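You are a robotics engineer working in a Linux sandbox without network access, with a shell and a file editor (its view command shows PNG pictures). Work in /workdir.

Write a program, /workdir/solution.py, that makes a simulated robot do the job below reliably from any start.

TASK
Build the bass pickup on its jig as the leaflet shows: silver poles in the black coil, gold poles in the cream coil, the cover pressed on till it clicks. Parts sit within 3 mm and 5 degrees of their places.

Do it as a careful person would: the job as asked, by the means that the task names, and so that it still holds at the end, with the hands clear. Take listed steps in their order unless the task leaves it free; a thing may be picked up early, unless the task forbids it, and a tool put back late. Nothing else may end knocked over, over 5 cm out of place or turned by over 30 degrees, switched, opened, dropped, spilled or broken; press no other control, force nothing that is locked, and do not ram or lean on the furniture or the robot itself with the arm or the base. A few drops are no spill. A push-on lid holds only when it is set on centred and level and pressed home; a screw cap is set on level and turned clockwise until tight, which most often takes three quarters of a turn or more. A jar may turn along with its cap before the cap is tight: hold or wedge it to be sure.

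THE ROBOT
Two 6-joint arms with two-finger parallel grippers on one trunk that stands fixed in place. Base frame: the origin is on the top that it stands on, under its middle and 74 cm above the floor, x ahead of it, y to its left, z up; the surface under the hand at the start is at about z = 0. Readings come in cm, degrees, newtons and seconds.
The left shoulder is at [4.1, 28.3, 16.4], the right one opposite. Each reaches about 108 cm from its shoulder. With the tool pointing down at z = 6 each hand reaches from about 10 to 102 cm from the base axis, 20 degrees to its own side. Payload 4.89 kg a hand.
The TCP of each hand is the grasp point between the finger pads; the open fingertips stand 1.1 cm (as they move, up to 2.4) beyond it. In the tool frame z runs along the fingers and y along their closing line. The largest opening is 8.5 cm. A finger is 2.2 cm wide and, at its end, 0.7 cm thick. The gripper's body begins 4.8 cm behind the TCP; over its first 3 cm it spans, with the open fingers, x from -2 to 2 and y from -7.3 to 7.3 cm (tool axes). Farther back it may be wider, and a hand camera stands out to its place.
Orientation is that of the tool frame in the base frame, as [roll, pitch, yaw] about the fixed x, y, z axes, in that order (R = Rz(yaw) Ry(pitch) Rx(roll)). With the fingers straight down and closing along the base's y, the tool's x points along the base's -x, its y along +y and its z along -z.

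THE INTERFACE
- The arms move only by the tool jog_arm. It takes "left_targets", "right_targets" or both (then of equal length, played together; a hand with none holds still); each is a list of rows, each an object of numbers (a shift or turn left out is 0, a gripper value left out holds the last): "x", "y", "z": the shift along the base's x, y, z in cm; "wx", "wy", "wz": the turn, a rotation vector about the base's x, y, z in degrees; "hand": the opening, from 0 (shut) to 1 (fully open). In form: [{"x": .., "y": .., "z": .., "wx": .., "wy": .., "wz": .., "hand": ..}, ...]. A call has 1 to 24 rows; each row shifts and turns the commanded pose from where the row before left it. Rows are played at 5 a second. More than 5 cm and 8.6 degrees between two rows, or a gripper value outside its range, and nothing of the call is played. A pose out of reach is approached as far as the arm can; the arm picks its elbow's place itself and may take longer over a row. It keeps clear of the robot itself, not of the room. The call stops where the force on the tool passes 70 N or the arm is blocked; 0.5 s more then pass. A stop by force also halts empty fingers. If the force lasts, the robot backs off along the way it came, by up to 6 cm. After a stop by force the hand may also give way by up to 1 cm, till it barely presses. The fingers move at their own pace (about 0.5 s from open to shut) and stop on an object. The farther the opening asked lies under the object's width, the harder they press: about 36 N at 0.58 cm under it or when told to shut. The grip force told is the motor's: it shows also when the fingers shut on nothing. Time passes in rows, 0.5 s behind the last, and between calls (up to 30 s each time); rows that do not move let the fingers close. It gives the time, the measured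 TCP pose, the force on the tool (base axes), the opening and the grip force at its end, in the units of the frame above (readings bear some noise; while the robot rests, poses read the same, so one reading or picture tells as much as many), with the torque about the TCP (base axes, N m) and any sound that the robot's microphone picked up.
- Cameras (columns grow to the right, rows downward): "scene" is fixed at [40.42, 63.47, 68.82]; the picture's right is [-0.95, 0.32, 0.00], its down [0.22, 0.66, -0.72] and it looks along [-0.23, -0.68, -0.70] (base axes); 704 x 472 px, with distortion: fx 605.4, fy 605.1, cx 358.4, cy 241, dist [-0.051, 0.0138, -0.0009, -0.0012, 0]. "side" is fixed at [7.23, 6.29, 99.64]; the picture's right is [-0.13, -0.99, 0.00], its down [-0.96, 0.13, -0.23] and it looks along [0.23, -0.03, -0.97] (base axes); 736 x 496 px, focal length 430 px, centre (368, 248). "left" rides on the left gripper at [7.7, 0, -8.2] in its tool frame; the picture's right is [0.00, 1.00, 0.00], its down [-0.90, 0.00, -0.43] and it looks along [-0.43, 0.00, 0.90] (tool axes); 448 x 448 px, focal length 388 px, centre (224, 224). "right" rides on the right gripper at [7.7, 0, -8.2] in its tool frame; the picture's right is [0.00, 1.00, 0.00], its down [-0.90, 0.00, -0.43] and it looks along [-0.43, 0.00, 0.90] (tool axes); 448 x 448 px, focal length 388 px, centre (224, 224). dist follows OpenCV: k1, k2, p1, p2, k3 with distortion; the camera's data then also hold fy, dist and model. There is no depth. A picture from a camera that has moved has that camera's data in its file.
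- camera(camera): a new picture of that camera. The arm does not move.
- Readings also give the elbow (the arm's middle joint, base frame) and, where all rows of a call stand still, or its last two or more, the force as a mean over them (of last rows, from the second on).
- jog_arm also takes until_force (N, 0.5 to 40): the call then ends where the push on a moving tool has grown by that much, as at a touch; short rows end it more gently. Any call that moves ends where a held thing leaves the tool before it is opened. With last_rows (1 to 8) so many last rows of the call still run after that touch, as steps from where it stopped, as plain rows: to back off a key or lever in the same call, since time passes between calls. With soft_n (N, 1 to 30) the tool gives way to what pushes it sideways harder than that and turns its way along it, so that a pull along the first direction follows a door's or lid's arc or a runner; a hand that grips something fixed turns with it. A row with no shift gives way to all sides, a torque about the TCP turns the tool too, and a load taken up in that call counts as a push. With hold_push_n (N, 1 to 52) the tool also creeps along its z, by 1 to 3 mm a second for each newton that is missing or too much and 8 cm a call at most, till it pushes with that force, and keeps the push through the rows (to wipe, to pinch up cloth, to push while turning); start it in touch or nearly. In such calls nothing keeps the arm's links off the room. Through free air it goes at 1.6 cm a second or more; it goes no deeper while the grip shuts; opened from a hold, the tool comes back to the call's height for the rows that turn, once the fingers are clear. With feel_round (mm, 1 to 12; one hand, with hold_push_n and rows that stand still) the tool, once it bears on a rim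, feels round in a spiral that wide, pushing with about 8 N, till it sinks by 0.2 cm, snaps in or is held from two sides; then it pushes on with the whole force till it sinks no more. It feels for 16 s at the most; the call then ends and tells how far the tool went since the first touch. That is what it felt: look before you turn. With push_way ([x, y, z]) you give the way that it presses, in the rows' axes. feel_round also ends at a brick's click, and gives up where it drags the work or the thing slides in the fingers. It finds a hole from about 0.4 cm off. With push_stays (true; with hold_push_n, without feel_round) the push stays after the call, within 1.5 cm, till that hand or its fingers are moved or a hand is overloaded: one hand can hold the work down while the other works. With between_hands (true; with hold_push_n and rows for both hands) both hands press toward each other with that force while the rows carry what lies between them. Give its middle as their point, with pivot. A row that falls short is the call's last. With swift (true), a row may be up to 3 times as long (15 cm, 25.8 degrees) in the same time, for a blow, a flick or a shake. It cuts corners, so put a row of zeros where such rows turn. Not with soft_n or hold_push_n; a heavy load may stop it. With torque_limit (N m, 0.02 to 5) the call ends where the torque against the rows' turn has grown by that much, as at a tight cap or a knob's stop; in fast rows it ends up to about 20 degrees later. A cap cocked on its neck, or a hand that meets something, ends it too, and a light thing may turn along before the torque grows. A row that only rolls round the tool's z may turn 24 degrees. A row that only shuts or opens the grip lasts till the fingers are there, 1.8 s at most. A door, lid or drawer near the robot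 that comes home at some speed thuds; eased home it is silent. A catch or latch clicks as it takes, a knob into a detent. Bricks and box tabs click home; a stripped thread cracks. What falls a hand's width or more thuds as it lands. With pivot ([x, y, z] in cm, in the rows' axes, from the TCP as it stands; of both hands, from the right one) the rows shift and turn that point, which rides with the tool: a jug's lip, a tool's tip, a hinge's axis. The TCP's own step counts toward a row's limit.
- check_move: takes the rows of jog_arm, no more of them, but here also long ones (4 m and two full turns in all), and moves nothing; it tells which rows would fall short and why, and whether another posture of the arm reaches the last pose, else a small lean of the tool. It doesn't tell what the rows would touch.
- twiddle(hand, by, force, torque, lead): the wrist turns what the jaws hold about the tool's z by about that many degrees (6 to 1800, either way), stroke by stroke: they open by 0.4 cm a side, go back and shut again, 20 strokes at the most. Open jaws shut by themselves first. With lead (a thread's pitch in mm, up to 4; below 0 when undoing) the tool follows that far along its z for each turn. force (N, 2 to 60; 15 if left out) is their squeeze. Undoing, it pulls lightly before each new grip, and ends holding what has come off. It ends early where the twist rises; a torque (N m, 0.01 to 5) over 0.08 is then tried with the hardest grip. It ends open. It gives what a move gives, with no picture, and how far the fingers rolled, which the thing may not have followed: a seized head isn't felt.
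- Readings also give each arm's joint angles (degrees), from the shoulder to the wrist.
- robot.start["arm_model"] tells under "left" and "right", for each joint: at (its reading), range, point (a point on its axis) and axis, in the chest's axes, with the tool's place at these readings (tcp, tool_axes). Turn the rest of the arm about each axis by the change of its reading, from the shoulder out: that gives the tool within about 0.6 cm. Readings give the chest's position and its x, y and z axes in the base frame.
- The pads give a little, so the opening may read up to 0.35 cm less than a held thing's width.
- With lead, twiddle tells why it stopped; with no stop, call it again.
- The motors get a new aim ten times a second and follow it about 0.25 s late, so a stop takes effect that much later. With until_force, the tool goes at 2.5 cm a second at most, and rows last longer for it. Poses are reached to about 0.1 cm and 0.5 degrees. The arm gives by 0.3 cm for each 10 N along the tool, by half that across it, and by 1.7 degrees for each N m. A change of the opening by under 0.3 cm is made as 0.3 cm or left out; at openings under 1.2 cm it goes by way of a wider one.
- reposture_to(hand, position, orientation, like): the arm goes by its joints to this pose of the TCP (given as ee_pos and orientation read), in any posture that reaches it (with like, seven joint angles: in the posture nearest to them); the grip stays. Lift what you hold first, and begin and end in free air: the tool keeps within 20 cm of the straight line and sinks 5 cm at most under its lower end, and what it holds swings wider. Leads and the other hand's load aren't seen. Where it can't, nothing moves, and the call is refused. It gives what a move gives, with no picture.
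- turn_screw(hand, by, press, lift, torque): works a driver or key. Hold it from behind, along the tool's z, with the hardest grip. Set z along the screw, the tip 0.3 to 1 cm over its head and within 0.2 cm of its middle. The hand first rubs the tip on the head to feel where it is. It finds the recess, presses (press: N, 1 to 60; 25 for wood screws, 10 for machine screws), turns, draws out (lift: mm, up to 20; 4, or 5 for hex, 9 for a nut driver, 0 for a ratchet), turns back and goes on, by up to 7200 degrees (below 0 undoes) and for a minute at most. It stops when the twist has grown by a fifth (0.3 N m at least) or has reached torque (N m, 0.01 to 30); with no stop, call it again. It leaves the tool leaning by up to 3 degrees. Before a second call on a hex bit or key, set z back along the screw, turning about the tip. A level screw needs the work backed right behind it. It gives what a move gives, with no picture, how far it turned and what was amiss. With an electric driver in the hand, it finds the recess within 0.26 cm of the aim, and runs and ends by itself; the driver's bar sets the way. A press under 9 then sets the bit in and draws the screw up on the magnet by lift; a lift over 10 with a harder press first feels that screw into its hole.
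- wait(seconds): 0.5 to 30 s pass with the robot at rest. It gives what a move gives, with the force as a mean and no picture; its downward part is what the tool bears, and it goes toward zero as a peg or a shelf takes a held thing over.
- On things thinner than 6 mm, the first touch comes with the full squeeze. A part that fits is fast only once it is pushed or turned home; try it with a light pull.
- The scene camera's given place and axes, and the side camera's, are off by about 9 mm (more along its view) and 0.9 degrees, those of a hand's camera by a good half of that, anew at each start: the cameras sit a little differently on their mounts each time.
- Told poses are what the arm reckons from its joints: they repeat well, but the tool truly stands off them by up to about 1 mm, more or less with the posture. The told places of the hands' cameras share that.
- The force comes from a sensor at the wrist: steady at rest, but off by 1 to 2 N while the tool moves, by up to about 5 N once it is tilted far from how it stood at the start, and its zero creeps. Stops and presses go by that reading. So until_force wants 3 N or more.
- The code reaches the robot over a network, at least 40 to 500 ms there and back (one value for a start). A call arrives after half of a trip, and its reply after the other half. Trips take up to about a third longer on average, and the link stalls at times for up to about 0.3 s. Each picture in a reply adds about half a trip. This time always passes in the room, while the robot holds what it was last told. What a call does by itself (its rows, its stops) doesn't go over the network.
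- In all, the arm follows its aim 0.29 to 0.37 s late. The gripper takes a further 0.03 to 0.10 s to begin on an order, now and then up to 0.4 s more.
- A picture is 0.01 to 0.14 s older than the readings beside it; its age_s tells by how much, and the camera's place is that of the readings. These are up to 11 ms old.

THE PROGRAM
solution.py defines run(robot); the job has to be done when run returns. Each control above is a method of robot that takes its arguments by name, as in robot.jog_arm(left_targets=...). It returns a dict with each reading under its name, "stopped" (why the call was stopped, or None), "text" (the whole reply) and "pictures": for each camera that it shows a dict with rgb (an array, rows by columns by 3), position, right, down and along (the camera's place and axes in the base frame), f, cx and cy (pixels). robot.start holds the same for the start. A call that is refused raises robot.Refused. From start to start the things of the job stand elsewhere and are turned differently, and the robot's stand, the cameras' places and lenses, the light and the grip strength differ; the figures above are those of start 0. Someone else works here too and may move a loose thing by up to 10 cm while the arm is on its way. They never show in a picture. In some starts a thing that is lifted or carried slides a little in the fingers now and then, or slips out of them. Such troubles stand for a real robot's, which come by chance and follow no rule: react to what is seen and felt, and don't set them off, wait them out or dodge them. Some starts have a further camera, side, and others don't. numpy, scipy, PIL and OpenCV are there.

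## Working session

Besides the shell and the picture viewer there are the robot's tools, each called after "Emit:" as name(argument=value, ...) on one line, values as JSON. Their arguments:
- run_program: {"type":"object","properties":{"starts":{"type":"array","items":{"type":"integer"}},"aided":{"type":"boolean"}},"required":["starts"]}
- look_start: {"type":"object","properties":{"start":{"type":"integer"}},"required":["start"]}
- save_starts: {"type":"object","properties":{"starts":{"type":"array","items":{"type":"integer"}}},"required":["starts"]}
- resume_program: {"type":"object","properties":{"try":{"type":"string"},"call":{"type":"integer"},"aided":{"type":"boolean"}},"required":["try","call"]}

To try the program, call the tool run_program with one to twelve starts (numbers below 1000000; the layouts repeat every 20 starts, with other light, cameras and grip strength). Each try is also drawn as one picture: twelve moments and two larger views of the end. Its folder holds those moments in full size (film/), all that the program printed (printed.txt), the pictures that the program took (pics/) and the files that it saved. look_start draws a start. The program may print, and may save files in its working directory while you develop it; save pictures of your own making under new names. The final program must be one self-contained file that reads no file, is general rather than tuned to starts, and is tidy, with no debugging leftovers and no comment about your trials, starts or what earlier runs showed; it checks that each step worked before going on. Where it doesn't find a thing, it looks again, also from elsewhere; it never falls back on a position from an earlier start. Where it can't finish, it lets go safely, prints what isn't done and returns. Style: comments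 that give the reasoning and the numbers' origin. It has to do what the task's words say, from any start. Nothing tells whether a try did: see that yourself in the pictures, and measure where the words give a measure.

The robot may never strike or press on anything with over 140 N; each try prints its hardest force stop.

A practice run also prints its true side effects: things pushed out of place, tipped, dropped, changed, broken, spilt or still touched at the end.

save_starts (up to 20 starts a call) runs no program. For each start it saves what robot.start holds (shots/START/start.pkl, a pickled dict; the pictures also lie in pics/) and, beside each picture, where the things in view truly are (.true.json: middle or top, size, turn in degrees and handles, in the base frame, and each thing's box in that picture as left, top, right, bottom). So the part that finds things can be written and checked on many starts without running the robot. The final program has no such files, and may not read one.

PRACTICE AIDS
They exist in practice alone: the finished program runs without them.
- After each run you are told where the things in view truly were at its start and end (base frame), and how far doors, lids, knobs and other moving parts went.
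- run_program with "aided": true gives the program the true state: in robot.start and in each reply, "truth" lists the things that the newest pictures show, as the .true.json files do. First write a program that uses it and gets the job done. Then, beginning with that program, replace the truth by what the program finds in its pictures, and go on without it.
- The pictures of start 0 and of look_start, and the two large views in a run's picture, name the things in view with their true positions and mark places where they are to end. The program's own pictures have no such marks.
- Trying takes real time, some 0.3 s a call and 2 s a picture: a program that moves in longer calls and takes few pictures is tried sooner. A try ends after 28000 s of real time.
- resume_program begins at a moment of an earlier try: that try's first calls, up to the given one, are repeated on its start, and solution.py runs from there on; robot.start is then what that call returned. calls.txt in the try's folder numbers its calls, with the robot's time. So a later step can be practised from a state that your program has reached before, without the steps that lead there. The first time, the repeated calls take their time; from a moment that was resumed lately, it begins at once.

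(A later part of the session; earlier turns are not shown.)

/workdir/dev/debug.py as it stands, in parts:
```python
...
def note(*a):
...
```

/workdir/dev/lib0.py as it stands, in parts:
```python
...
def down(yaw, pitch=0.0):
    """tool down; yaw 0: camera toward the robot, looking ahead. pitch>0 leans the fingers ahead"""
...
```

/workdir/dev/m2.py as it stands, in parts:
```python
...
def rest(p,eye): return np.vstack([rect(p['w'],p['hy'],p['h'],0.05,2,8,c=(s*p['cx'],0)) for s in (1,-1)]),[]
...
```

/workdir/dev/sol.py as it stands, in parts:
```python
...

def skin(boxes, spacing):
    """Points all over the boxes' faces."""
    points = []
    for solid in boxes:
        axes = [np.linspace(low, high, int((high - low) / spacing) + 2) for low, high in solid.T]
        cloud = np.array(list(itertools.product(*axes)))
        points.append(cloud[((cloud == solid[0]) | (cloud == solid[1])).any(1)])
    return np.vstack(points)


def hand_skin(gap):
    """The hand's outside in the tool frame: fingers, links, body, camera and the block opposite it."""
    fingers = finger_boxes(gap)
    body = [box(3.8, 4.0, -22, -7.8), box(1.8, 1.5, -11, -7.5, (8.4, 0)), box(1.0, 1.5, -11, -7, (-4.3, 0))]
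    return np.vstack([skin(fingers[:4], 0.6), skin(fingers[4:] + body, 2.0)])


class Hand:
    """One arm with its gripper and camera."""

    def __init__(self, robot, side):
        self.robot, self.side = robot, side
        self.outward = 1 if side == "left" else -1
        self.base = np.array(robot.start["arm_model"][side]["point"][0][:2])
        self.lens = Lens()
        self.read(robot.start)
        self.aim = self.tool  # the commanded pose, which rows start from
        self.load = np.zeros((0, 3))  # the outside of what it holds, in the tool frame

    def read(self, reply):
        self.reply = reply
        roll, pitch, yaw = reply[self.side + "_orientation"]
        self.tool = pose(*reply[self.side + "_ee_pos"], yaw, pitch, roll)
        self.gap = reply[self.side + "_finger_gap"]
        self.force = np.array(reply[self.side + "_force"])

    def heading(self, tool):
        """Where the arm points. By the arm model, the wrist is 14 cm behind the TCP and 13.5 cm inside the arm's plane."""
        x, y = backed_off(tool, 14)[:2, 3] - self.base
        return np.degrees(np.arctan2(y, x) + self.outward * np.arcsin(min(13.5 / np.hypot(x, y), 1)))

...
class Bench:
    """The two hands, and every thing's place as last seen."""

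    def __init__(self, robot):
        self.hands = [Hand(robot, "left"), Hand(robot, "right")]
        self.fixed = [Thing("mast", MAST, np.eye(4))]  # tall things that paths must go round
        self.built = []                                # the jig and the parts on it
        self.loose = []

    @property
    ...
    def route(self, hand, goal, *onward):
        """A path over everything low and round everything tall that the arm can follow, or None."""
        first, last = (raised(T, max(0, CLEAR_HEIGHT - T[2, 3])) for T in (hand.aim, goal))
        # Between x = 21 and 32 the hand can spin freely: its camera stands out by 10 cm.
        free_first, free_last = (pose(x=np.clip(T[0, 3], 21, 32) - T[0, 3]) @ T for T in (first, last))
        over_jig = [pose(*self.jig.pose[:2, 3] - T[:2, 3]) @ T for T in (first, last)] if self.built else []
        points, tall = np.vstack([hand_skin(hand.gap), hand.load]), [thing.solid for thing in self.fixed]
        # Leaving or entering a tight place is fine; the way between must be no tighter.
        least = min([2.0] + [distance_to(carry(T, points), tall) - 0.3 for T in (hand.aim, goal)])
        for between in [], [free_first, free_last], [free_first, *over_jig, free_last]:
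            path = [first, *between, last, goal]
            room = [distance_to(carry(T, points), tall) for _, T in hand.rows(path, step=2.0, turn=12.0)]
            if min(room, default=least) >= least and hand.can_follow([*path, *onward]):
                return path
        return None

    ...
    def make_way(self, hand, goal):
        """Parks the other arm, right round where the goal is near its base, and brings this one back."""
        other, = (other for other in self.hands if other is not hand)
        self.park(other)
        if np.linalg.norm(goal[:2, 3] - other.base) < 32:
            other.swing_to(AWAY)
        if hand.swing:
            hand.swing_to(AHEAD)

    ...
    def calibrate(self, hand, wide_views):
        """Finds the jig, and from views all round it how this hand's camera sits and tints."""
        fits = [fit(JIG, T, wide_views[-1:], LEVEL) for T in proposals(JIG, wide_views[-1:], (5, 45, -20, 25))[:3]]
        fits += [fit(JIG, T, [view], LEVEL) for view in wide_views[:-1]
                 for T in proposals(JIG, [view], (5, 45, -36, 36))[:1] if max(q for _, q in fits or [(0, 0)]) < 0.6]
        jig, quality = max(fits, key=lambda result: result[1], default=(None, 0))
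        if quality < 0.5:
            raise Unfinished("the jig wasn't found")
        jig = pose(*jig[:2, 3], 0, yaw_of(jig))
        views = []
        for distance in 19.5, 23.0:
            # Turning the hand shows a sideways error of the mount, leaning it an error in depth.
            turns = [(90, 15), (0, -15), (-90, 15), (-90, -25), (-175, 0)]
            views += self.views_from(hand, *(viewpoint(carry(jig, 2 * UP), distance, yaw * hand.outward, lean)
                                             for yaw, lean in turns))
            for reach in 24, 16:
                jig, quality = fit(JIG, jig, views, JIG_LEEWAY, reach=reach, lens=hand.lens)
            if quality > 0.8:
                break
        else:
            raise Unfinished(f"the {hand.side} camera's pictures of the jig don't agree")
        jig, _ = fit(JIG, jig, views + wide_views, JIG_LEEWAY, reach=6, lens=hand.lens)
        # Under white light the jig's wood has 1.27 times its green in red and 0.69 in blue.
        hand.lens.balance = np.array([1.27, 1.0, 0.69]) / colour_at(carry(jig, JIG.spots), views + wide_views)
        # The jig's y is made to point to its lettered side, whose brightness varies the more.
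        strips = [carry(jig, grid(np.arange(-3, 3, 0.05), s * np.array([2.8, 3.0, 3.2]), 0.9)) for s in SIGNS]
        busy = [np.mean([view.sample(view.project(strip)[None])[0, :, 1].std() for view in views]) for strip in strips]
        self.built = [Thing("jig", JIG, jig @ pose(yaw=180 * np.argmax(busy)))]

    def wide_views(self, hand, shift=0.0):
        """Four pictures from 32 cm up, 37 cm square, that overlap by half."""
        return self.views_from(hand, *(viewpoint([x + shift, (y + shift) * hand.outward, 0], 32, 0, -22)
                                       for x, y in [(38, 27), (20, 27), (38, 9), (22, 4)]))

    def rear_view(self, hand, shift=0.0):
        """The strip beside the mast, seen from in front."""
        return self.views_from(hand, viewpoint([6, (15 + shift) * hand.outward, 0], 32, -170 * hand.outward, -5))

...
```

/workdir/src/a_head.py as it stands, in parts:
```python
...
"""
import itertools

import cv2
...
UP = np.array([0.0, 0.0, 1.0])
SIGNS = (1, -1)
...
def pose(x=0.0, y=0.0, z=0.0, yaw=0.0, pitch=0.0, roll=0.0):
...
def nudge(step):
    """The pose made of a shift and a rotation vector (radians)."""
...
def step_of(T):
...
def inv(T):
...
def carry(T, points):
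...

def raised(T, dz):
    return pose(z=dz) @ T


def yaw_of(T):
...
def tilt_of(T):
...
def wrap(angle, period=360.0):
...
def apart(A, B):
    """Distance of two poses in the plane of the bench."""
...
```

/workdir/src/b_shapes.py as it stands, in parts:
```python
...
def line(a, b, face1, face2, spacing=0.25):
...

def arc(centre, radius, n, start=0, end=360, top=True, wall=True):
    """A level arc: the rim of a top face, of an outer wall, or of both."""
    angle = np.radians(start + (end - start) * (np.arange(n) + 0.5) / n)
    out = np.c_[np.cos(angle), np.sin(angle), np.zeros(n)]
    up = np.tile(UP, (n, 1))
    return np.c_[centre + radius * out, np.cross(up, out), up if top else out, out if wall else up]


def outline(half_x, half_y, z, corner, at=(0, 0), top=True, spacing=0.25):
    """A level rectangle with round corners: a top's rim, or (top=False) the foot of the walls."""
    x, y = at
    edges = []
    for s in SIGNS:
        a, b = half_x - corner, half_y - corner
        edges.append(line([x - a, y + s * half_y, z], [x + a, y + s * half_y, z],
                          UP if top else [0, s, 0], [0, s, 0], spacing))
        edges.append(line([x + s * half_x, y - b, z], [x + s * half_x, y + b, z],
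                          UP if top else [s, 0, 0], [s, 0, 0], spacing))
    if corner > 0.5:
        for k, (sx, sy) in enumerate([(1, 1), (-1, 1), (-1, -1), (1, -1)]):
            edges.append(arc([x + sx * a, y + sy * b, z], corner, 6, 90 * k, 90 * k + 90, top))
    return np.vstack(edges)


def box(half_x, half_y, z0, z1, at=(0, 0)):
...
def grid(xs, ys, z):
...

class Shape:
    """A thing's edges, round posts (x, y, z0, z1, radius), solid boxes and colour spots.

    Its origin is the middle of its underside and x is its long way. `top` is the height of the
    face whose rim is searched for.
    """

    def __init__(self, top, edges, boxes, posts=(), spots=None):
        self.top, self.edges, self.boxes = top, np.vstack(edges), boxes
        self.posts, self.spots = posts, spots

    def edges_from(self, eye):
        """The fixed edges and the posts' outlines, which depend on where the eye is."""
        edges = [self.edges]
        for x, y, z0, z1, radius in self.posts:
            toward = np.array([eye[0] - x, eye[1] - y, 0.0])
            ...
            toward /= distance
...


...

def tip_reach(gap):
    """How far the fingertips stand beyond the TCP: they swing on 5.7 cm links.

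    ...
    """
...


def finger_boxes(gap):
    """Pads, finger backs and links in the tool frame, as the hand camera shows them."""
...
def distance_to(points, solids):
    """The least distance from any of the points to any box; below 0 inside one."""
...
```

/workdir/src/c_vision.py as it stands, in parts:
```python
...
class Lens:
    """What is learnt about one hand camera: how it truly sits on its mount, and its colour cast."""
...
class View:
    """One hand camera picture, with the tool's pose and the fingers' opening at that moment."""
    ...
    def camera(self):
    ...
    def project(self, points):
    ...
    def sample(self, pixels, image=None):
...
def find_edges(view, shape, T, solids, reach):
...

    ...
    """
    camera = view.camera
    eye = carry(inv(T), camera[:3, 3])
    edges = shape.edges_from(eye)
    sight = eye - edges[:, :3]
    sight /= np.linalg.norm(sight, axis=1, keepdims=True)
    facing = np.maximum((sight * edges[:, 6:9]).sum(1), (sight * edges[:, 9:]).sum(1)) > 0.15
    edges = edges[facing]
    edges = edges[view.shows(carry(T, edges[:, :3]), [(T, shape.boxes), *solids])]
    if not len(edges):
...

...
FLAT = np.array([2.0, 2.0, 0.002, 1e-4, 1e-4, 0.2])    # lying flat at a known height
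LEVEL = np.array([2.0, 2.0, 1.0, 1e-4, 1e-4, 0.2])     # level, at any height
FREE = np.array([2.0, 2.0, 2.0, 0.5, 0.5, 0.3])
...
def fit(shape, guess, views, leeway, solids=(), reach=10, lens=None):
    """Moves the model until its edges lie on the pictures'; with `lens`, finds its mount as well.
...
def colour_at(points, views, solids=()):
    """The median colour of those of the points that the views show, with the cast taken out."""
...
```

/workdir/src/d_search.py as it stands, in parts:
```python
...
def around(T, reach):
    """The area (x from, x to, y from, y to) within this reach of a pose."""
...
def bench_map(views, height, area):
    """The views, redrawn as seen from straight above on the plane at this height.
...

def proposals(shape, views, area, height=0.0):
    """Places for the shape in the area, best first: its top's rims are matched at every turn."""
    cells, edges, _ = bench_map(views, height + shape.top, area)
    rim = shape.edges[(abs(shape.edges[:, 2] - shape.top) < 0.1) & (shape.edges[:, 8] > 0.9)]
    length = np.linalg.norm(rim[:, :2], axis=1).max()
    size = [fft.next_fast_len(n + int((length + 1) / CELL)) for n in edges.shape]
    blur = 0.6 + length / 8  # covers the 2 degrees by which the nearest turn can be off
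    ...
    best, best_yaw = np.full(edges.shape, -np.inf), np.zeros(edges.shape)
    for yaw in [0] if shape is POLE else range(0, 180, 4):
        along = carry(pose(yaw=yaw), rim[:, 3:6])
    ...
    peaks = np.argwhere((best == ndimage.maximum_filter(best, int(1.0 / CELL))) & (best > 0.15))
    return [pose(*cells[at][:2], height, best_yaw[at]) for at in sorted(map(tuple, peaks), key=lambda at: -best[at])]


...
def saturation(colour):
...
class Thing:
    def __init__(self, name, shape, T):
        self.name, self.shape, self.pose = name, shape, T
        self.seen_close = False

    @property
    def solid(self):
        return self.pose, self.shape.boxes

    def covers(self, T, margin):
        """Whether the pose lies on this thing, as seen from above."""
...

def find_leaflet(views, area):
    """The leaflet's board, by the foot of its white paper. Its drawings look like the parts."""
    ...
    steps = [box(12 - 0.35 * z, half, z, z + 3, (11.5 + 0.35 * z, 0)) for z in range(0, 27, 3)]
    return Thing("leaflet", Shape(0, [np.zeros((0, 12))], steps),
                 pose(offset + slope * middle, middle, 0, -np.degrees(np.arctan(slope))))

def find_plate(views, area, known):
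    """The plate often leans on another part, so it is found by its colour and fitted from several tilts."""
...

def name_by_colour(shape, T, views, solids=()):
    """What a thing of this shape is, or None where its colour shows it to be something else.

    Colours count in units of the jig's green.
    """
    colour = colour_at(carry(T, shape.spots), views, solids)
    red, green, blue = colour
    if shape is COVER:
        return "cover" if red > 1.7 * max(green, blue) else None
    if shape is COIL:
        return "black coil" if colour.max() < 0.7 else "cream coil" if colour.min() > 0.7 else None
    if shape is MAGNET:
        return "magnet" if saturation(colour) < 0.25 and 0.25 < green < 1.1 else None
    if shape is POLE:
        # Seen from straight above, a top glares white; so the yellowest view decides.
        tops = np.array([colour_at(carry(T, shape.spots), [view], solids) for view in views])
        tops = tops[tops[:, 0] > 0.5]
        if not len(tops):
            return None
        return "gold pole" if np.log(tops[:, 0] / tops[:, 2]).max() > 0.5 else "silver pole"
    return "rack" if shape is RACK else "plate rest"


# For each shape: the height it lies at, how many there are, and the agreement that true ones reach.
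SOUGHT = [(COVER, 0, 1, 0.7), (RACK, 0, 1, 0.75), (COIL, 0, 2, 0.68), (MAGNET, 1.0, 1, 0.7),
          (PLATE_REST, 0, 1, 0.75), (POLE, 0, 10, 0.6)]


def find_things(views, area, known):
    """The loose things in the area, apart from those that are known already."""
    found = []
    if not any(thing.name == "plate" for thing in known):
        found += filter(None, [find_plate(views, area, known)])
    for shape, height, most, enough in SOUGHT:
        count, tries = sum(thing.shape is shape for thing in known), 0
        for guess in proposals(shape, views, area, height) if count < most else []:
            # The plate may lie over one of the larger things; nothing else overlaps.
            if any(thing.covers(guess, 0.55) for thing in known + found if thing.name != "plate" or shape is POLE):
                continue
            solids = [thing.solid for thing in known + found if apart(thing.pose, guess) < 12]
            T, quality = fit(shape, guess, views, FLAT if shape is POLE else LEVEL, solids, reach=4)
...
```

```bash
cd /workdir; grep -h -o "heard[^]]*" runs/011*/moves.txt runs/010*/moves.txt | sort | uniq -c; cp -r src dev/src_v1; python3 - <<'E'
def sub(path, a, b):
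    s=open(path).read()
    assert s.count(a)==1, (path, a, s.count(a))
    open(path,'w').write(s.replace(a,b))
sub('src/a_head.py','import itertools\n','import collections\nimport functools\nimport itertools\n')
sub('src/a_head.py','''def raised(T, dz):
    return pose(z=dz) @ T
''','''def shifted(T, shift):
    return pose(*shift) @ T


def raised(T, dz):
    return pose(z=dz) @ T
''')
p='src/b_shapes.py'
sub(p,'''def arc(centre, radius, n, start=0, end=360, top=True, wall=True):
    """A level arc: the rim of a top face, of an outer wall, or of both."""
    angle = np.radians(start + (end - start) * (np.arange(n) + 0.5) / n)
    out = np.c_[np.cos(angle), np.sin(angle), np.zeros(n)]
    up = np.tile(UP, (n, 1))
    return np.c_[centre + radius * out, np.cross(up, out), up if top else out, out if wall else up]


def outline(half_x, half_y, z, corner, at=(0, 0), top=True, spacing=0.25):
    """A level rectangle with round corners: a top's rim, or (top=False) the foot of the walls."""
''','''def arc(centre, radius, n, start=0, end=360, face=UP, wall=True):
    """A level arc at the rim of a top or bottom face; without a wall, the rim of a hole or a mark."""
    angle = np.radians(start + (end - start) * (np.arange(n) + 0.5) / n)
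    out = np.c_[np.cos(angle), np.sin(angle), np.zeros(n)]
    faces = np.tile(face, (n, 1))
    return np.c_[centre + radius * out, np.cross(UP, out), faces, out if wall else faces]


def outline(half_x, half_y, z, corner, at=(0, 0), face=UP, spacing=0.25):
    """A level rectangle with round corners, at the rim of a top or bottom face."""
''')
sub(p,'''        edges.append(line([x - a, y + s * half_y, z], [x + a, y + s * half_y, z],
                          UP if top else [0, s, 0], [0, s, 0], spacing))
        edges.append(line([x + s * half_x, y - b, z], [x + s * half_x, y + b, z],
                          UP if top else [s, 0, 0], [s, 0, 0], spacing))
''','''        edges.append(line([x - a, y + s * half_y, z], [x + a, y + s * half_y, z], face, [0, s, 0], spacing))
        edges.append(line([x + s * half_x, y - b, z], [x + s * half_x, y + b, z], face, [s, 0, 0], spacing))
''')
sub(p,'90 * k + 90, top))','90 * k + 90, face))')
s=open(p).read()
a=s.index('class Shape:'); b=s.index('def tip_reach')
s=s[:a]+'''def skin(boxes, spacing):
    """Points all over the boxes' faces."""
    points = []
    for solid in boxes:
        axes = [np.linspace(low, high, int((high - low) / spacing) + 2) for low, high in solid.T]
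        cloud = np.array(list(itertools.product(*axes)))
        points.append(cloud[((cloud == solid[0]) | (cloud == solid[1])).any(1)])
    return np.vstack(points)


class Shape:
    """A thing's solid boxes, edges, round posts (x, y, z0, z1, radius) and colour spots.

    Its origin is the middle of its underside and x is its long way.
    """

    def __init__(self, boxes, edges=(), posts=(), spots=None):
        self.boxes, self.edges = boxes, np.vstack([np.zeros((0, 12)), *edges])
        self.posts, self.spots = posts, spots
        self.size = np.ptp(np.vstack(boxes), axis=0)

    @functools.cached_property
    def skin(self):
        return skin(self.boxes, 0.5)

    def edges_from(self, eye):
        """The edges that face the eye, with the posts' outlines, which depend on where the eye is."""
        edges = [self.edges]
        for x, y, z0, z1, radius in self.posts:
            toward = np.array([eye[0] - x, eye[1] - y, 0.0])
            distance = np.linalg.norm(toward) + 1e-9
            toward /= distance
            k = min(radius / distance, 1.0)
            for s in SIGNS:
                p = [x, y, 0] + radius * (k * toward + s * np.sqrt(1 - k * k) * np.cross(UP, toward))
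                edges.append(line(p + z0 * UP, p + z1 * UP, toward, toward, 0.15))
        edges = np.vstack(edges)
        sight = eye - edges[:, :3]
        sight /= np.linalg.norm(sight, axis=1, keepdims=True)
        return edges[np.maximum((sight * edges[:, 6:9]).sum(1), (sight * edges[:, 9:]).sum(1)) > 0.15]


# Edges were measured by fitting these models to close views from all round, heights of seats by touch.
HOLES_X = (-2.85, -0.95, 0.95, 2.85)  # pole holes along a coil
ROW_Y = 1.2                           # the coils' axes beside the plate's
JIG_TOP, JIG_PIN_TOP = 2.4, 3.35
PLATE_TOP, RAIL_TOP, PLATE_PIN_TOP = 0.15, 0.75, 1.45
REST_TOP = 1.0                        # of the block that the magnet comes on
CORNERS = list(itertools.product(SIGNS, SIGNS))

JIG = Shape(
    [box(7.5, 3.8, 0, 0.9), box(6.4, 2.0, 0, 2.3)] + [box(0.2, 0.2, 0, JIG_PIN_TOP, (5.7 * s, 0)) for s in SIGNS],
    # The upper block's rim is rounded, and shows 1 mm under its top.
    [outline(7.5, 3.8, 0.88, 0.3), outline(7.5, 3.8, 0.03, 0.3, face=-UP), outline(6.39, 1.99, 2.3, 0.2)]
    + [arc([6.6 * s, 2.9 * t, 0.98], 0.34, 12, wall=False) for s, t in CORNERS],
    posts=[(5.7 * s, 0, JIG_TOP, JIG_PIN_TOP - 0.3, 0.21) for s in SIGNS],
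    spots=grid((-4, -2, 0, 2, 4), (-1, 1), JIG_TOP))

PLATE = Shape(
    [box(5.05, 2.75, 0, PLATE_TOP), box(6.3, 0.75, 0, PLATE_TOP)]
    + [box(3.6, 0.17, 0, RAIL_TOP, (0, 2.08 * s)) for s in SIGNS]
    + [box(0.16, 0.16, 0, PLATE_PIN_TOP, (4.0 * s, ROW_Y * t)) for s, t in CORNERS],
    [line([-4.75, 2.75 * s, PLATE_TOP], [4.75, 2.75 * s, PLATE_TOP], UP, UP) for s in SIGNS]
    + [line([5.05 * s, 0.95 * t, PLATE_TOP], [5.05 * s, 2.45 * t, PLATE_TOP], UP, UP, 0.2) for s, t in CORNERS]
    + [line([5.2 * s, 0.78 * t, PLATE_TOP], [6.05 * s, 0.64 * t, PLATE_TOP], UP, UP, 0.2) for s, t in CORNERS]
    + [line([6.3 * s, -0.35, PLATE_TOP], [6.3 * s, 0.35, PLATE_TOP], UP, UP, 0.15) for s in SIGNS]
    + [arc([5.7 * s, 0, PLATE_TOP], 0.23, 12, wall=False) for s in SIGNS]
    + [outline(3.6, 0.17, RAIL_TOP - 0.01, 0.05, (0, 2.08 * s), spacing=0.35) for s in SIGNS],
    posts=[(4.0 * s, ROW_Y * t, 0.3, PLATE_PIN_TOP - 0.2, 0.17) for s, t in CORNERS],
    spots=grid((-4.6, -2.7, -1, 0, 1, 2.7, 4.6), (-0.3, 0.3), PLATE_TOP))

MAGNET = Shape(
    [box(3.2, 0.6, 0, 0.6)],
    [outline(3.18, 0.58, 0.58, 0.1, spacing=0.15), outline(3.18, 0.58, 0.02, 0.1, face=-UP)],
    spots=grid(np.linspace(-2.7, 2.7, 9), (-0.25, 0.25), 0.6))

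COIL = Shape(
    [box(3.9, 1.13, 0, 1.3), box(4.35, 0.8, 0, 1.3), box(4.58, 0.3, 0, 1.3)],
    [outline(4.6, 1.15, 1.3, 0.92), outline(4.6, 1.15, 0, 0.92, face=-UP, spacing=0.5)]
    + [arc([x, 0, 1.3], 0.48, 16, wall=False) for x in HOLES_X]
    + [arc([4.0 * s, 0, 1.3], 0.19, 8, wall=False) for s in SIGNS],
    spots=grid((-3.6, -1.9, 0, 1.9, 3.6), (-0.65, 0.65), 1.3))

POLE = Shape(
    [box(0.42, 0.42, 0, 2.2)],
    [arc([0, 0, 2.17], 0.45, 24), arc([0, 0, 0.04], 0.46, 20, face=-UP)],
    posts=[(0, 0, 0.15, 2.05, 0.47)],
    spots=grid((-0.18, 0, 0.18), (-0.18, 0, 0.18), 2.2))

# From close by, a pole's flat top stands out from its chamfer, while its sides merge with the fingers.
POLE_ENDS = Shape(POLE.boxes, [arc([0, 0, 2.2], 0.395, 24), arc([0, 0, 0], 0.43, 20, face=-UP)])

COVER = Shape(
    [box(4.92, 2.69, 0, 2.15)],
    [outline(4.9, 2.67, 2.13, 0.36), outline(4.92, 2.69, 0, 0.36, face=-UP, spacing=0.5)]
    + [arc([x, ROW_Y * s, 2.15], 0.525, 12, wall=False) for x in HOLES_X for s in SIGNS],
    spots=grid((-4, -1.9, 0, 1.9, 4), (-2.1, 0, 2.1), 2.15))

# Things that only have to be kept clear of: the poles' rack and the wooden rests.
RACK = Shape(
    [box(6.7, 3.6, 0, 1.3)],
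    [outline(6.7, 3.6, 1.28, 0.2)]
    + [arc([x, 2.1 * s, 1.3], 0.51, 12, wall=False) for x in (-5.1, -1.7, 1.7, 5.1) for s in SIGNS])

PLATE_REST = Shape(
    [box(0.3, 1.8, 0, 1.4, (3.0 * s, 0)) for s in SIGNS] + [box(3.0, 0.8, 0, 0.3)],
    [outline(0.3, 1.8, 1.35, 0.05, (3.0 * s, 0), spacing=0.2) for s in SIGNS])

MAGNET_REST = Shape([box(2.5, 1.3, 0, REST_TOP)])

# The camera mast at the robot's origin: its foot, the bracket over that, and the column.
MAST = Shape([box(4.8, 3.0, 0, 9), box(3.0, 4.8, 0, 9), box(4.1, 4.1, 0, 9),
              box(9.3, 2.7, 8.4, 10.7, (-2, 0)), box(9.0, 2.5, 10, 60, (-7, 0))])


'''+s[b:]
open(p,'w').write(s)
sub('src/c_vision.py','''    camera = view.camera
    eye = carry(inv(T), camera[:3, 3])
    edges = shape.edges_from(eye)
    sight = eye - edges[:, :3]
    sight /= np.linalg.norm(sight, axis=1, keepdims=True)
    facing = np.maximum((sight * edges[:, 6:9]).sum(1), (sight * edges[:, 9:]).sum(1)) > 0.15
    edges = edges[facing]
''','''    edges = shape.edges_from(carry(inv(T), view.camera[:3, 3]))
''')
p='src/d_search.py'
sub(p,'''def proposals(shape, views, area, height=0.0):
    """Places for the shape in the area, best first: its top's rims are matched at every turn."""
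    cells, edges, _ = bench_map(views, height + shape.top, area)
    rim = shape.edges[(abs(shape.edges[:, 2] - shape.top) < 0.1) & (shape.edges[:, 8] > 0.9)]
    length = np.linalg.norm(rim[:, :2], axis=1).max()
''','''def proposals(shape, views, area, lie):
    """Poses in the area for the shape lying like this, best first: its upper edges are matched at every turn."""
    rim = shape.edges_from(carry(inv(lie), 100 * UP))
    rim = np.c_[carry(lie, rim[:, :3]), rim[:, 3:6] @ lie[:3, :3].T]
    level = np.median(rim[:, 2])
    rim = rim[abs(rim[:, 2] - level) < 0.35]
    cells, edges, _ = bench_map(views, level, area)
    length = np.linalg.norm(rim[:, :2], axis=1).max()
''')
sub(p,"[0] if shape is POLE else range(0, 180, 4)","[0] if length < 0.5 else range(0, 180, 4)")
sub(p,"return [pose(*cells[at][:2], height, best_yaw[at]) for","return [pose(*cells[at][:2], 0, best_yaw[at]) @ lie for")
sub(p,'''        self.seen_close = False
''','''        self.seen_close, self.tries = False, 0
        self.views = []  # of a thing that lies askew, the pictures that together give its pose
''')
sub(p,'''    def covers(self''','''    @property
    def outside(self):
        return carry(self.pose, self.shape.skin)

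    def covers(self''')
sub(p,'Shape(0, [np.zeros((0, 12))], steps),\n                 pose','Shape(steps), pose')
s=open(p).read()
a=s.index('def name_by_colour')
s=s[:a]+'''def name_by_colour(shape, T, views, solids=()):
    """What an upright thing of this shape is, or None where its colour shows it to be something else.

    Colours count in units of the jig's green.
    """
    if shape in (RACK, PLATE_REST):
        return "rack" if shape is RACK else "plate rest"
    if shape is POLE:
        # Seen from straight above, a top glares white; so the yellowest view decides.
        tops = np.array([colour_at(carry(T, shape.spots), [view], solids) for view in views])
        tops = tops[tops[:, 0] > 0.5]
        if not len(tops):
            return None
        return "gold pole" if np.log(tops[:, 0] / tops[:, 2]).max() > 0.5 else "silver pole"
    colour = colour_at(carry(T, shape.spots), views, solids)
    red, green, blue = colour
    if shape is COVER:
        return "cover" if red > 1.7 * max(green, blue) else None
    if shape is COIL:
        return "black coil" if colour.max() < 0.7 else "cream coil" if colour.min() > 0.7 else None
    if shape is MAGNET:
        return "magnet" if saturation(colour) < 0.25 and 0.25 < green < 1.1 else None
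    return "plate"


# For each shape: the height it comes at, how many to look for, and the agreement that true ones reach.
SOUGHT = [(COVER, 0, 1, 0.7), (RACK, 0, 1, 0.75), (COIL, 0, 2, 0.68), (MAGNET, REST_TOP, 1, 0.7),
          (PLATE_REST, 0, 1, 0.75), (POLE, 0, 10, 0.6)]


def find_things(views, area, known):
    """The things that stand upright in the area, apart from those that are known already."""
    found = []
    if not any(thing.shape is PLATE for thing in known):
        found += filter(None, [find_plate(views, area, known)])
    for shape, height, most, enough in SOUGHT:
        count, tries = sum(thing.shape is shape for thing in known), 0
        for guess in proposals(shape, views, area, pose(z=height)) if count < most else []:
            # The plate may lie over one of the larger things, and the magnet lies over its rest.
            others = [thing for thing in known + found if shape is POLE or thing.shape not in (PLATE, MAGNET_REST)]
            if any(thing.covers(guess, 0.55) for thing in others):
                continue
            solids = [thing.solid for thing in known + found if apart(thing.pose, guess) < 12]
            T, quality = fit(shape, guess, views, FLAT if shape is POLE else LEVEL, solids, reach=4)
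            # The arm knows the bench's height better than the pictures do.
            base = height if T[2, 3] > height / 2 else 0
            name = quality > enough and abs(T[2, 3] - base) < 0.4 and name_by_colour(shape, T, views, solids)
            if name and tilt_of(T) < 2:
                found.append(Thing(name, shape, raised(T, base - T[2, 3])))
                count += 1
            tries += 1
            if count == most or tries > most + 12:
                break
    return found


def find_fallen(name, shape, views, area, known):
    """A part that lies anyhow, on the bench or on other things; or None."""
    solids = [thing.solid for thing in known]
    _, width, height = shape.size
    lies = [pose(), pose(0, height / 2, width / 2, roll=90)]
    if shape is COVER:
        lies.append(pose(0, -height / 2, width / 2, roll=-90))
    best, best_quality = None, 0.6
    # Things on the bench offer ledges from 0.9 up to 4.7 cm high.
    for lie, ledge in itertools.product(lies, (0, 1.1, 2.4, 3.4, 4.6)):
        for guess in proposals(shape, views, area, raised(lie, ledge))[:6]:
            T, quality = fit(shape, guess, views, FREE, solids, reach=6)
            if quality > best_quality:
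                best, best_quality = T, quality
    if best is None:
        return None
    thing = Thing(name, shape, best)
    thing.views = views
    return thing


'''
open(p,'w').write(s)
E
cat > src/e_hand.py <<'E'
# ---------------------------------------------------------------- the arms

class Unfinished(Exception):
    """The job can't go on; the text says why."""


class Setback(Exception):
    """Something went wrong that a fresh look and another try may put right."""


FULL_GAP = 8.5
FINGERS_DOWN = np.diag([-1.0, 1.0, -1.0, 1.0])  # at yaw 0 the camera is on the robot's side
CAMERA_AT, CAMERA_ALONG = np.array([7.7, 0.0, -8.1]), np.array([-0.43, 0.0, 0.90])
# From the arm model: the wrist is this far behind the TCP, and this far inside the arm's plane.
WRIST_BACK, WRIST_ASIDE = 24.2, 13.4
AHEAD, AWAY = 20, 130  # swings for parking: clear of the work, and clear of the bench round the arm's own base


def tool_pose(position, yaw, lean=0.0):
    """Fingers down; a positive lean swings them away from the camera, which then looks flatter."""
    return pose(*position, yaw, -lean) @ FINGERS_DOWN


def viewpoint(target, distance, yaw, lean):
    """The tool's pose from which the camera looks at the target. A lean of -25 looks straight down."""
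    turn = tool_pose([0, 0, 0], yaw, lean)
    return tool_pose(np.asarray(target) - carry(turn, CAMERA_AT + distance * CAMERA_ALONG), yaw, lean)


def backed_off(tool, distance):
    return tool @ pose(z=-distance)


@functools.lru_cache
def hand_skin(gap):
    """The hand's outside in the tool frame: fingers, links, body, camera and the block opposite it."""
    fingers = finger_boxes(gap)
    body = [box(3.8, 4.0, -22, -7.8), box(1.8, 1.5, -11, -7.5, (8.4, 0)), box(1.0, 1.5, -11, -7, (-4.3, 0))]
    return np.vstack([skin(fingers[:4], 0.6), skin(fingers[4:] + body, 2.0)])


class Hand:
    """One arm with its gripper and camera."""

    def __init__(self, robot, side):
        self.robot, self.side = robot, side
        self.outward = 1 if side == "left" else -1
        self.base = np.array(robot.start["arm_model"][side]["point"][0][:2])
        self.lens = Lens()
        self.heard = ""
        self.read(robot.start)
        self.aim = self.tool                # the commanded pose, which rows start from
        self.thing, self.held = None, None  # what it holds, and that thing's pose in the tool frame

    def read(self, reply):
        self.reply = reply
        roll, pitch, yaw = reply[self.side + "_orientation"]
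        self.tool = pose(*reply[self.side + "_ee_pos"], yaw, pitch, roll)
        self.gap = reply[self.side + "_finger_gap"]
        self.force = np.array(reply[self.side + "_force"])
        self.heard += str(reply.get("heard", ""))

    @property
    def outside(self):
        """Points all over the hand and what it holds, in the tool frame."""
        points = hand_skin(round(self.gap, 1))
        return np.vstack([points, carry(self.held, self.thing.shape.skin)]) if self.thing else points

    # ------------------------------------------------------------ the arm's posture

    def heading(self, tool):
        """Where the arm points for this pose of the tool."""
        x, y = backed_off(tool, WRIST_BACK)[:2, 3] - self.base
        return np.degrees(np.arctan2(y, x) + self.outward * np.arcsin(min(WRIST_ASIDE / np.hypot(x, y), 1)))

    def twist(self, tool):
        """About the last joint's angle for this pose; its range is +-175 degrees."""
        return wrap(yaw_of(tool @ FINGERS_DOWN) - self.heading(tool))

    def wrist(self, tool):
        """The middles of the wrist's three housings, each about 5 cm in radius."""
        across = pose(yaw=self.heading(tool))[:3, 1]
        back = np.cross(across, tool[:3, 2])
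        last = backed_off(tool, WRIST_BACK)[:3, 3]
        first = last + 10 * back / np.linalg.norm(back)
        return np.array([last, first, first + self.outward * WRIST_ASIDE * across])

    def suits(self, tool):
        """Whether the last joint has room, and the wrist stays off the arm's upper link and the bench."""
        wrist = self.wrist(tool)
        return abs(self.twist(tool)) < 160 and np.linalg.norm(wrist[0, :2] - self.base) > 24.5 and wrist[:, 2].min() > 12

    def parking(self, swing):
        """High up, with the arm swung this far outward from straight ahead."""
        angle = np.radians(swing) - np.arcsin(WRIST_ASIDE / 42)
        x, y = self.base + 42 * np.array([np.cos(angle), self.outward * np.sin(angle)])
        return tool_pose([x, y, 34], swing * self.outward)

    @property
    def swing(self):
        """How far out the arm is parked, or None if it isn't."""
        swing = self.outward * self.heading(self.aim)
        parked = swing > AHEAD - 2 and np.linalg.norm((self.parking(swing) - self.aim)[:3, 3]) < 2
        return swing if parked else None

    # ------------------------------------------------------------ moving

    def rows(self, path, step, turn):
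        """(row, pose) pairs from the commanded pose along the path; yaw and lean change evenly."""
        rows, last = [], self.aim
        for goal in path:
            start = last
            yaws = np.array([self.heading(T) + self.twist(T) for T in (start, goal)])
            leans = [step_of(pose(yaw=-yaw) @ T @ FINGERS_DOWN)[3:] for T, yaw in zip((start, goal), yaws)]
            angle = abs(yaws[1] - yaws[0]) + np.degrees(np.linalg.norm(leans[1] - leans[0]))
            n = int(np.ceil(max(np.linalg.norm(goal[:3, 3] - start[:3, 3]) / step, angle / turn) - 1e-3))
            for k in range(1, n + 1):
                mix = np.array([1 - k / n, k / n])
                T = pose(*mix @ [start[:3, 3], goal[:3, 3]], mix @ yaws)
                T = T @ nudge(np.r_[0, 0, 0, mix @ leans]) @ FINGERS_DOWN
                # The robot takes rows to two decimals; following suit keeps the errors from adding up.
                change = np.r_[T[:3, 3] - last[:3, 3], np.degrees(step_of(T @ inv(last))[3:])].round(2)
                T[:3, 3] = last[:3, 3] + change[:3]
                T[:3, :3] = Rotation.from_rotvec(change[3:], degrees=True).as_matrix() @ last[:3, :3]
                rows.append((dict(zip(("x", "y", "z", "wx", "wy", "wz"), change.tolist())), T))
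                last = T
        return rows

    def can_follow(self, path):
        rows = [row for row, _ in self.rows(path, 18.0, 45.0)]
        if not 0 < len(rows) <= 24:
            return not rows
        return "every row is in reach" in self.robot.check_move(**{self.side + "_targets": rows})["text"]

    def jog(self, rows, **options):
        """Plays the rows. Returns why the arm stopped early, or None."""
        for first in range(0, len(rows), 24):
            batch = rows[first:first + 24]
            self.read(self.robot.jog_arm(**{self.side + "_targets": [row for row, _ in batch]}, **options))
            self.aim, stopped = batch[-1][1], self.reply["stopped"]
            off = np.linalg.norm((self.aim - self.tool)[:3, 3])
            if off > 1.5 and "feel_round" not in options:
                stopped = stopped or "it fell short"
            # With nothing pushing on it, the tool is within 0.1 cm of where it is commanded to.
            if stopped or off > 0.2 and np.linalg.norm(self.force) < 3:
                self.aim = self.tool
            if self.thing and (self.gap < 0.25 or "left the tool" in str(stopped)):
                raise Setback(f"the {self.lose().name} slipped out")
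            if stopped:
                return stopped
        return None

    def move(self, *path, step=4.0, gap=None):
        # A still row at the end lets the arm settle: a picture is up to 0.14 s older than its pose.
        rows = self.rows(path, min(step, 2.5) if self.thing else step, 8.0)
        rows.append(({}, rows[-1][1] if rows else self.aim))
        if gap is not None:
            rows[0][0]["hand"] = gap / FULL_GAP
        stopped = self.jog(rows)
        if stopped:
            raise Setback(f"the {self.side} arm stopped: {stopped}")

    def swing_to(self, swing):
        if abs(swing - self.swing) > 2:
            self.move(*map(self.parking, np.linspace(self.swing, swing, 7)))

    def probe(self, shift):
        """Creeps along the shift until it touches with 5 N. Returns whether it did."""
        start = self.aim
        rows = self.rows([shifted(start, shift)], 0.2, 8.0)
        stopped = rows and self.jog(rows + [({}, rows[-1][1])], until_force=5)
        if stopped and "row's line" in stopped:
            self.aim = shifted(start, shift * ((self.tool - start)[:3, 3] @ shift) / (shift @ shift))
        return bool(stopped)

    def lower(self, height):
        """Goes straight down until it bears on something, or the TCP is at this height.

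        A touch backs off by a varying amount. So the arm, which gives 0.3 cm for 10 N, is then
        commanded a little further: that reads the true height, and takes a part over a chamfer.
        """
        unloaded = self.force[2]
        while self.aim[2, 3] > height + 0.05 and self.probe((height - self.aim[2, 3]) * UP):
            self.move(raised(self.aim, -BEAR))
            if self.force[2] > unloaded + 3:
                break

    def ease(self):
        """Takes the push off."""
        self.move(raised(self.aim, self.tool[2, 3] - self.aim[2, 3] + 0.05))

    def feel(self):
        """Feels 3 mm round for the opening under what the hand holds, and pushes it in."""
        if not self.jog([({}, self.aim)] * 2, hold_push_n=8, feel_round=3, push_way=[0, 0, -1]):
            # The search ran out with its push still on. Off the work, the tool shows where it is commanded to.
            self.aim = self.tool
            self.move(raised(self.aim, 0.5))
            self.aim = self.tool

    # ------------------------------------------------------------ fingers and camera

    def set_gap(self, gap):
        self.jog([({"hand": min(gap / FULL_GAP, 1.0)}, self.aim)])

    def lose(self):
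        thing, self.thing = self.thing, None
        thing.pose = self.tool @ self.held
        return thing

    def let_go(self, spare):
        """Opens by so much and draws back along the fingers."""
        if self.thing:
            self.lose()
        self.set_gap(self.gap + spare)
        self.move(backed_off(self.aim, 1.5), backed_off(self.aim, 4.5), step=1.0)

    def look(self):
        return View(self.robot.camera(camera=self.side)["pictures"][self.side], self.lens, self.tool, self.gap)


E
sed -i 's/^AHEAD, AWAY = 20, 130.*/&\nBEAR = 0.3             # commanded this far into the work, the hand bears on it with about 8 N/' src/e_hand.py
cat > src/f_bench.py <<'E'
# ---------------------------------------------------------------- what is on the bench

JIG_LEEWAY = np.array([2.0, 2.0, 0.05, 0.003, 0.003, 0.2])  # on the bench, as well as the arm knows that


class Bench:
    """The two hands, and every thing's place as last seen."""

    def __init__(self, robot):
        self.hands = [Hand(robot, "left"), Hand(robot, "right")]
        self.tall = [Thing("mast", MAST, pose())]  # things that paths must go round
        self.built = []                            # the jig and the parts on it
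        self.loose = []

    @property
    def jig(self):
        return self.built[0]

    def solids(self, near, *left_out):
        return [thing.solid for thing in self.built + self.loose
                if thing not in left_out and apart(thing.pose, near) < 20]

    def other(self, hand):
        return self.hands[1 - self.hands.index(hand)]

    # ------------------------------------------------------------ getting about

    def room_from_tall(self, hand, tool, points):
        """check_move keeps the wrist off the mast, which is part of the robot, but not off the leaflet."""
        tall = [thing.solid for thing in self.tall]
        return min(distance_to(carry(tool, points), tall), distance_to(hand.wrist(tool), tall[1:]) - 6)

    def route(self, hand, goal, *onward):
        """A path over everything low and round everything tall that the arm can follow, or None."""
        points = hand.outside
        # The finished pickup is 4.8 cm tall.
        height = max([4.8] + [thing.outside[:, 2].max() for thing in self.loose]) + 1.2
        first, last = (raised(T, max(0, height - carry(T, points)[:, 2].min())) for T in (hand.aim, goal))
        # Between x = 21 and 32 the hand can spin freely: its camera stands out by 10 cm.
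        free_first, free_last = (pose(x=np.clip(T[0, 3], 21, 32) - T[0, 3]) @ T for T in (first, last))
        middle = [pose(28 - T[0, 3], -T[1, 3]) @ T for T in (first, last)]
        # Leaving or entering a tight place is fine; the way between must be no tighter.
        least = min([2.0] + [self.room_from_tall(hand, T, points) - 0.3 for T in (hand.aim, goal)])
        for between in [], [free_first, free_last], [free_first, *middle, free_last]:
            path = [first, *between, last, goal]
            if (all(self.room_from_tall(hand, T, points) >= least for _, T in hand.rows(path, 2.0, 12.0))
                    and hand.can_follow([*path, *onward])):
                return path
        return None

    def park(self, hand):
        if hand.swing is None:
            hand.move(*self.route(hand, hand.parking(AHEAD)) or [raised(hand.aim, 10), hand.parking(AHEAD)])

    def make_way(self, hand, goal):
        """Parks the other arm, right round where the goal is near its base, and brings this one back."""
        other = self.other(hand)
        self.park(other)
        if np.linalg.norm(goal[:2, 3] - other.base) < 32:
            other.swing_to(AWAY)
        if hand.swing:
            hand.swing_to(AHEAD)

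    # ------------------------------------------------------------ looking

    def views_from(self, hand, places, most=None):
        """Pictures from those of the places that the open hand can get to."""
        views = []
        for place in places:
            if len(views) != most and self.room_from_tall(hand, place, hand_skin(FULL_GAP)) > 1.5:
                self.make_way(hand, place)
                if hand.gap < FULL_GAP - 0.5:
                    hand.set_gap(FULL_GAP)
                path = self.route(hand, place)
                if path:
                    hand.move(*path)
                    views.append(hand.look())
        return views

    def wide_views(self, hand, shift=0.0):
        """Four pictures from 32 cm up, 37 cm square, that overlap by half."""
        return self.views_from(hand, [viewpoint([x + shift, (y + shift) * hand.outward, 0], 32, 0, -22)
                                      for x, y in [(38, 27), (20, 27), (38, 9), (22, 4)]])

    def rear_view(self, hand, shift=0.0):
        """The strip beside the mast, seen from in front."""
        return self.views_from(hand, [viewpoint([6, (15 + shift) * hand.outward, 0], 32, -170 * hand.outward, -5)])

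    def calibrate(self, hand, wide_views):
        """Finds the jig, and from views all round it how this hand's camera sits and tints."""
        jig, views = find_jig(wide_views), []
        if jig is None:
            raise Unfinished("the jig wasn't found")
        for distance in 19.5, 23.0:
            # Turning the hand shows a sideways error of the mount, leaning it an error in depth.
            turns = [(90, 15), (0, -15), (-90, 15), (-90, -25), (-175, 0)]
            views += self.views_from(hand, [viewpoint(carry(jig, 2 * UP), distance, yaw * hand.outward, lean)
                                            for yaw, lean in turns])
            for reach in 24, 16:
                jig, quality = fit(JIG, jig, views, JIG_LEEWAY, reach=reach, lens=hand.lens)
            if quality > 0.8:
                break
        else:
            raise Unfinished(f"the {hand.side} camera's pictures of the jig don't agree")
        jig, _ = fit(JIG, jig, views + wide_views, JIG_LEEWAY, reach=6, lens=hand.lens)
        # Under white light the jig's wood has 1.27 times its green in red and 0.69 in blue.
        hand.lens.balance = np.array([1.27, 1.0, 0.69]) / colour_at(carry(jig, JIG.spots), views + wide_views)
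        # The jig's y is made to point to its lettered side, whose brightness varies the more.
        strips = [carry(jig, grid(np.arange(-3, 3, 0.05), s * np.array([2.8, 3.0, 3.2]), 0.9)) for s in SIGNS]
        busy = [np.mean([view.sample(view.project(strip)[None])[0, :, 1].std() for view in views]) for strip in strips]
        self.built = [Thing("jig", JIG, jig @ pose(yaw=180 * np.argmax(busy)))]

    @property
    def area(self):
        """This station's part of the bench. The next one's small parts, some much like poles, begin 36 cm to the left."""
        y = self.jig.pose[1, 3]
        return -6, 56, y - 44, y + 35

    def get_ready(self):
        views = []
        for hand in self.hands:
            wide = self.wide_views(hand)
            self.calibrate(hand, wide)
            views += wide + self.rear_view(hand)
        self.tall += filter(None, [find_leaflet(views, (-6, 60, -40, 40))])
        self.take_stock(views, self.area)

    def take_stock(self, views, area, missed=None):
        """Finds the loose parts in the area anew; the missed one also if it has fallen over."""
        x0, x1, y0, y1 = area
        old = [thing for thing in self.loose if thing.shape not in (RACK, PLATE_REST, MAGNET_REST)
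               and x0 + 2 < thing.pose[0, 3] < x1 - 2 and y0 + 2 < thing.pose[1, 3] < y1 - 2]
        self.loose = [thing for thing in self.loose if thing not in old]
        found = [thing for thing in find_things(views, area, self.tall + self.built + self.loose)
                 if thing.shape is not POLE or thing.pose[1, 3] < self.area[3]]
        known = self.tall + self.built + self.loose + found
        if missed and (missed.shape is POLE or all(thing.name != missed.name for thing in known)):
            found += filter(None, [find_fallen(missed.name, missed.shape, views, area, known)])
        for thing in found:
            for before in old:
                if before.shape is thing.shape and apart(before.pose, thing.pose) < 0.5:
                    thing.tries, thing.seen_close = before.tries, before.seen_close
                    thing.name = before.name if before.seen_close else thing.name
            if thing.shape is MAGNET and thing.pose[2, 3] == REST_TOP:
                self.loose.append(Thing("magnet rest", MAGNET_REST, raised(thing.pose, -REST_TOP)))
        self.loose += found
        note("stock", [(t.name, t.pose[:3, 3].round(1).tolist(), round(tilt_of(t.pose))) for t in found])

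    def survey(self, missed, shift):
        views = [view for hand in self.hands for view in self.wide_views(hand, shift) + self.rear_view(hand, shift)]
        self.take_stock(views, self.area, missed)

    def look_round(self, hand, T, missed=None):
        """Takes stock within 14 cm of this place, from three sides: further than a thing gets moved."""
        views = []
        for hand in hand, self.other(hand):
            places = [viewpoint([*T[:2, 3], 0], 30, yaw * hand.outward, lean)
                      for lean in (-12, 5) for yaw in (80, -20, -110, -170)]
            views += self.views_from(hand, filter(hand.suits, places), 3 - len(views))
            if len(views) >= 2:
                return self.take_stock(views, around(T, 14), missed)


E
python3 - <<'E'
p='/workdir/src/d_search.py'
s=open(p).read()
s=s.replace('''def find_leaflet(''','''def find_jig(views):
    """The jig's rough pose. One picture at a time, the likeliest first: they don't yet agree with each other."""
    for view in reversed(views):
        fits = [fit(JIG, T, [view], LEVEL) for T in proposals(JIG, [view], (5, 45, -25, 30), pose())[:3]]
        T, quality = max(fits, key=lambda result: result[1], default=(None, 0))
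        if quality > 0.55:
            return pose(*T[:2, 3], 0, yaw_of(T))
    return None


def find_leaflet(''')
open(p,'w').write(s)
E
```

```text
      7 heard: snap'
```

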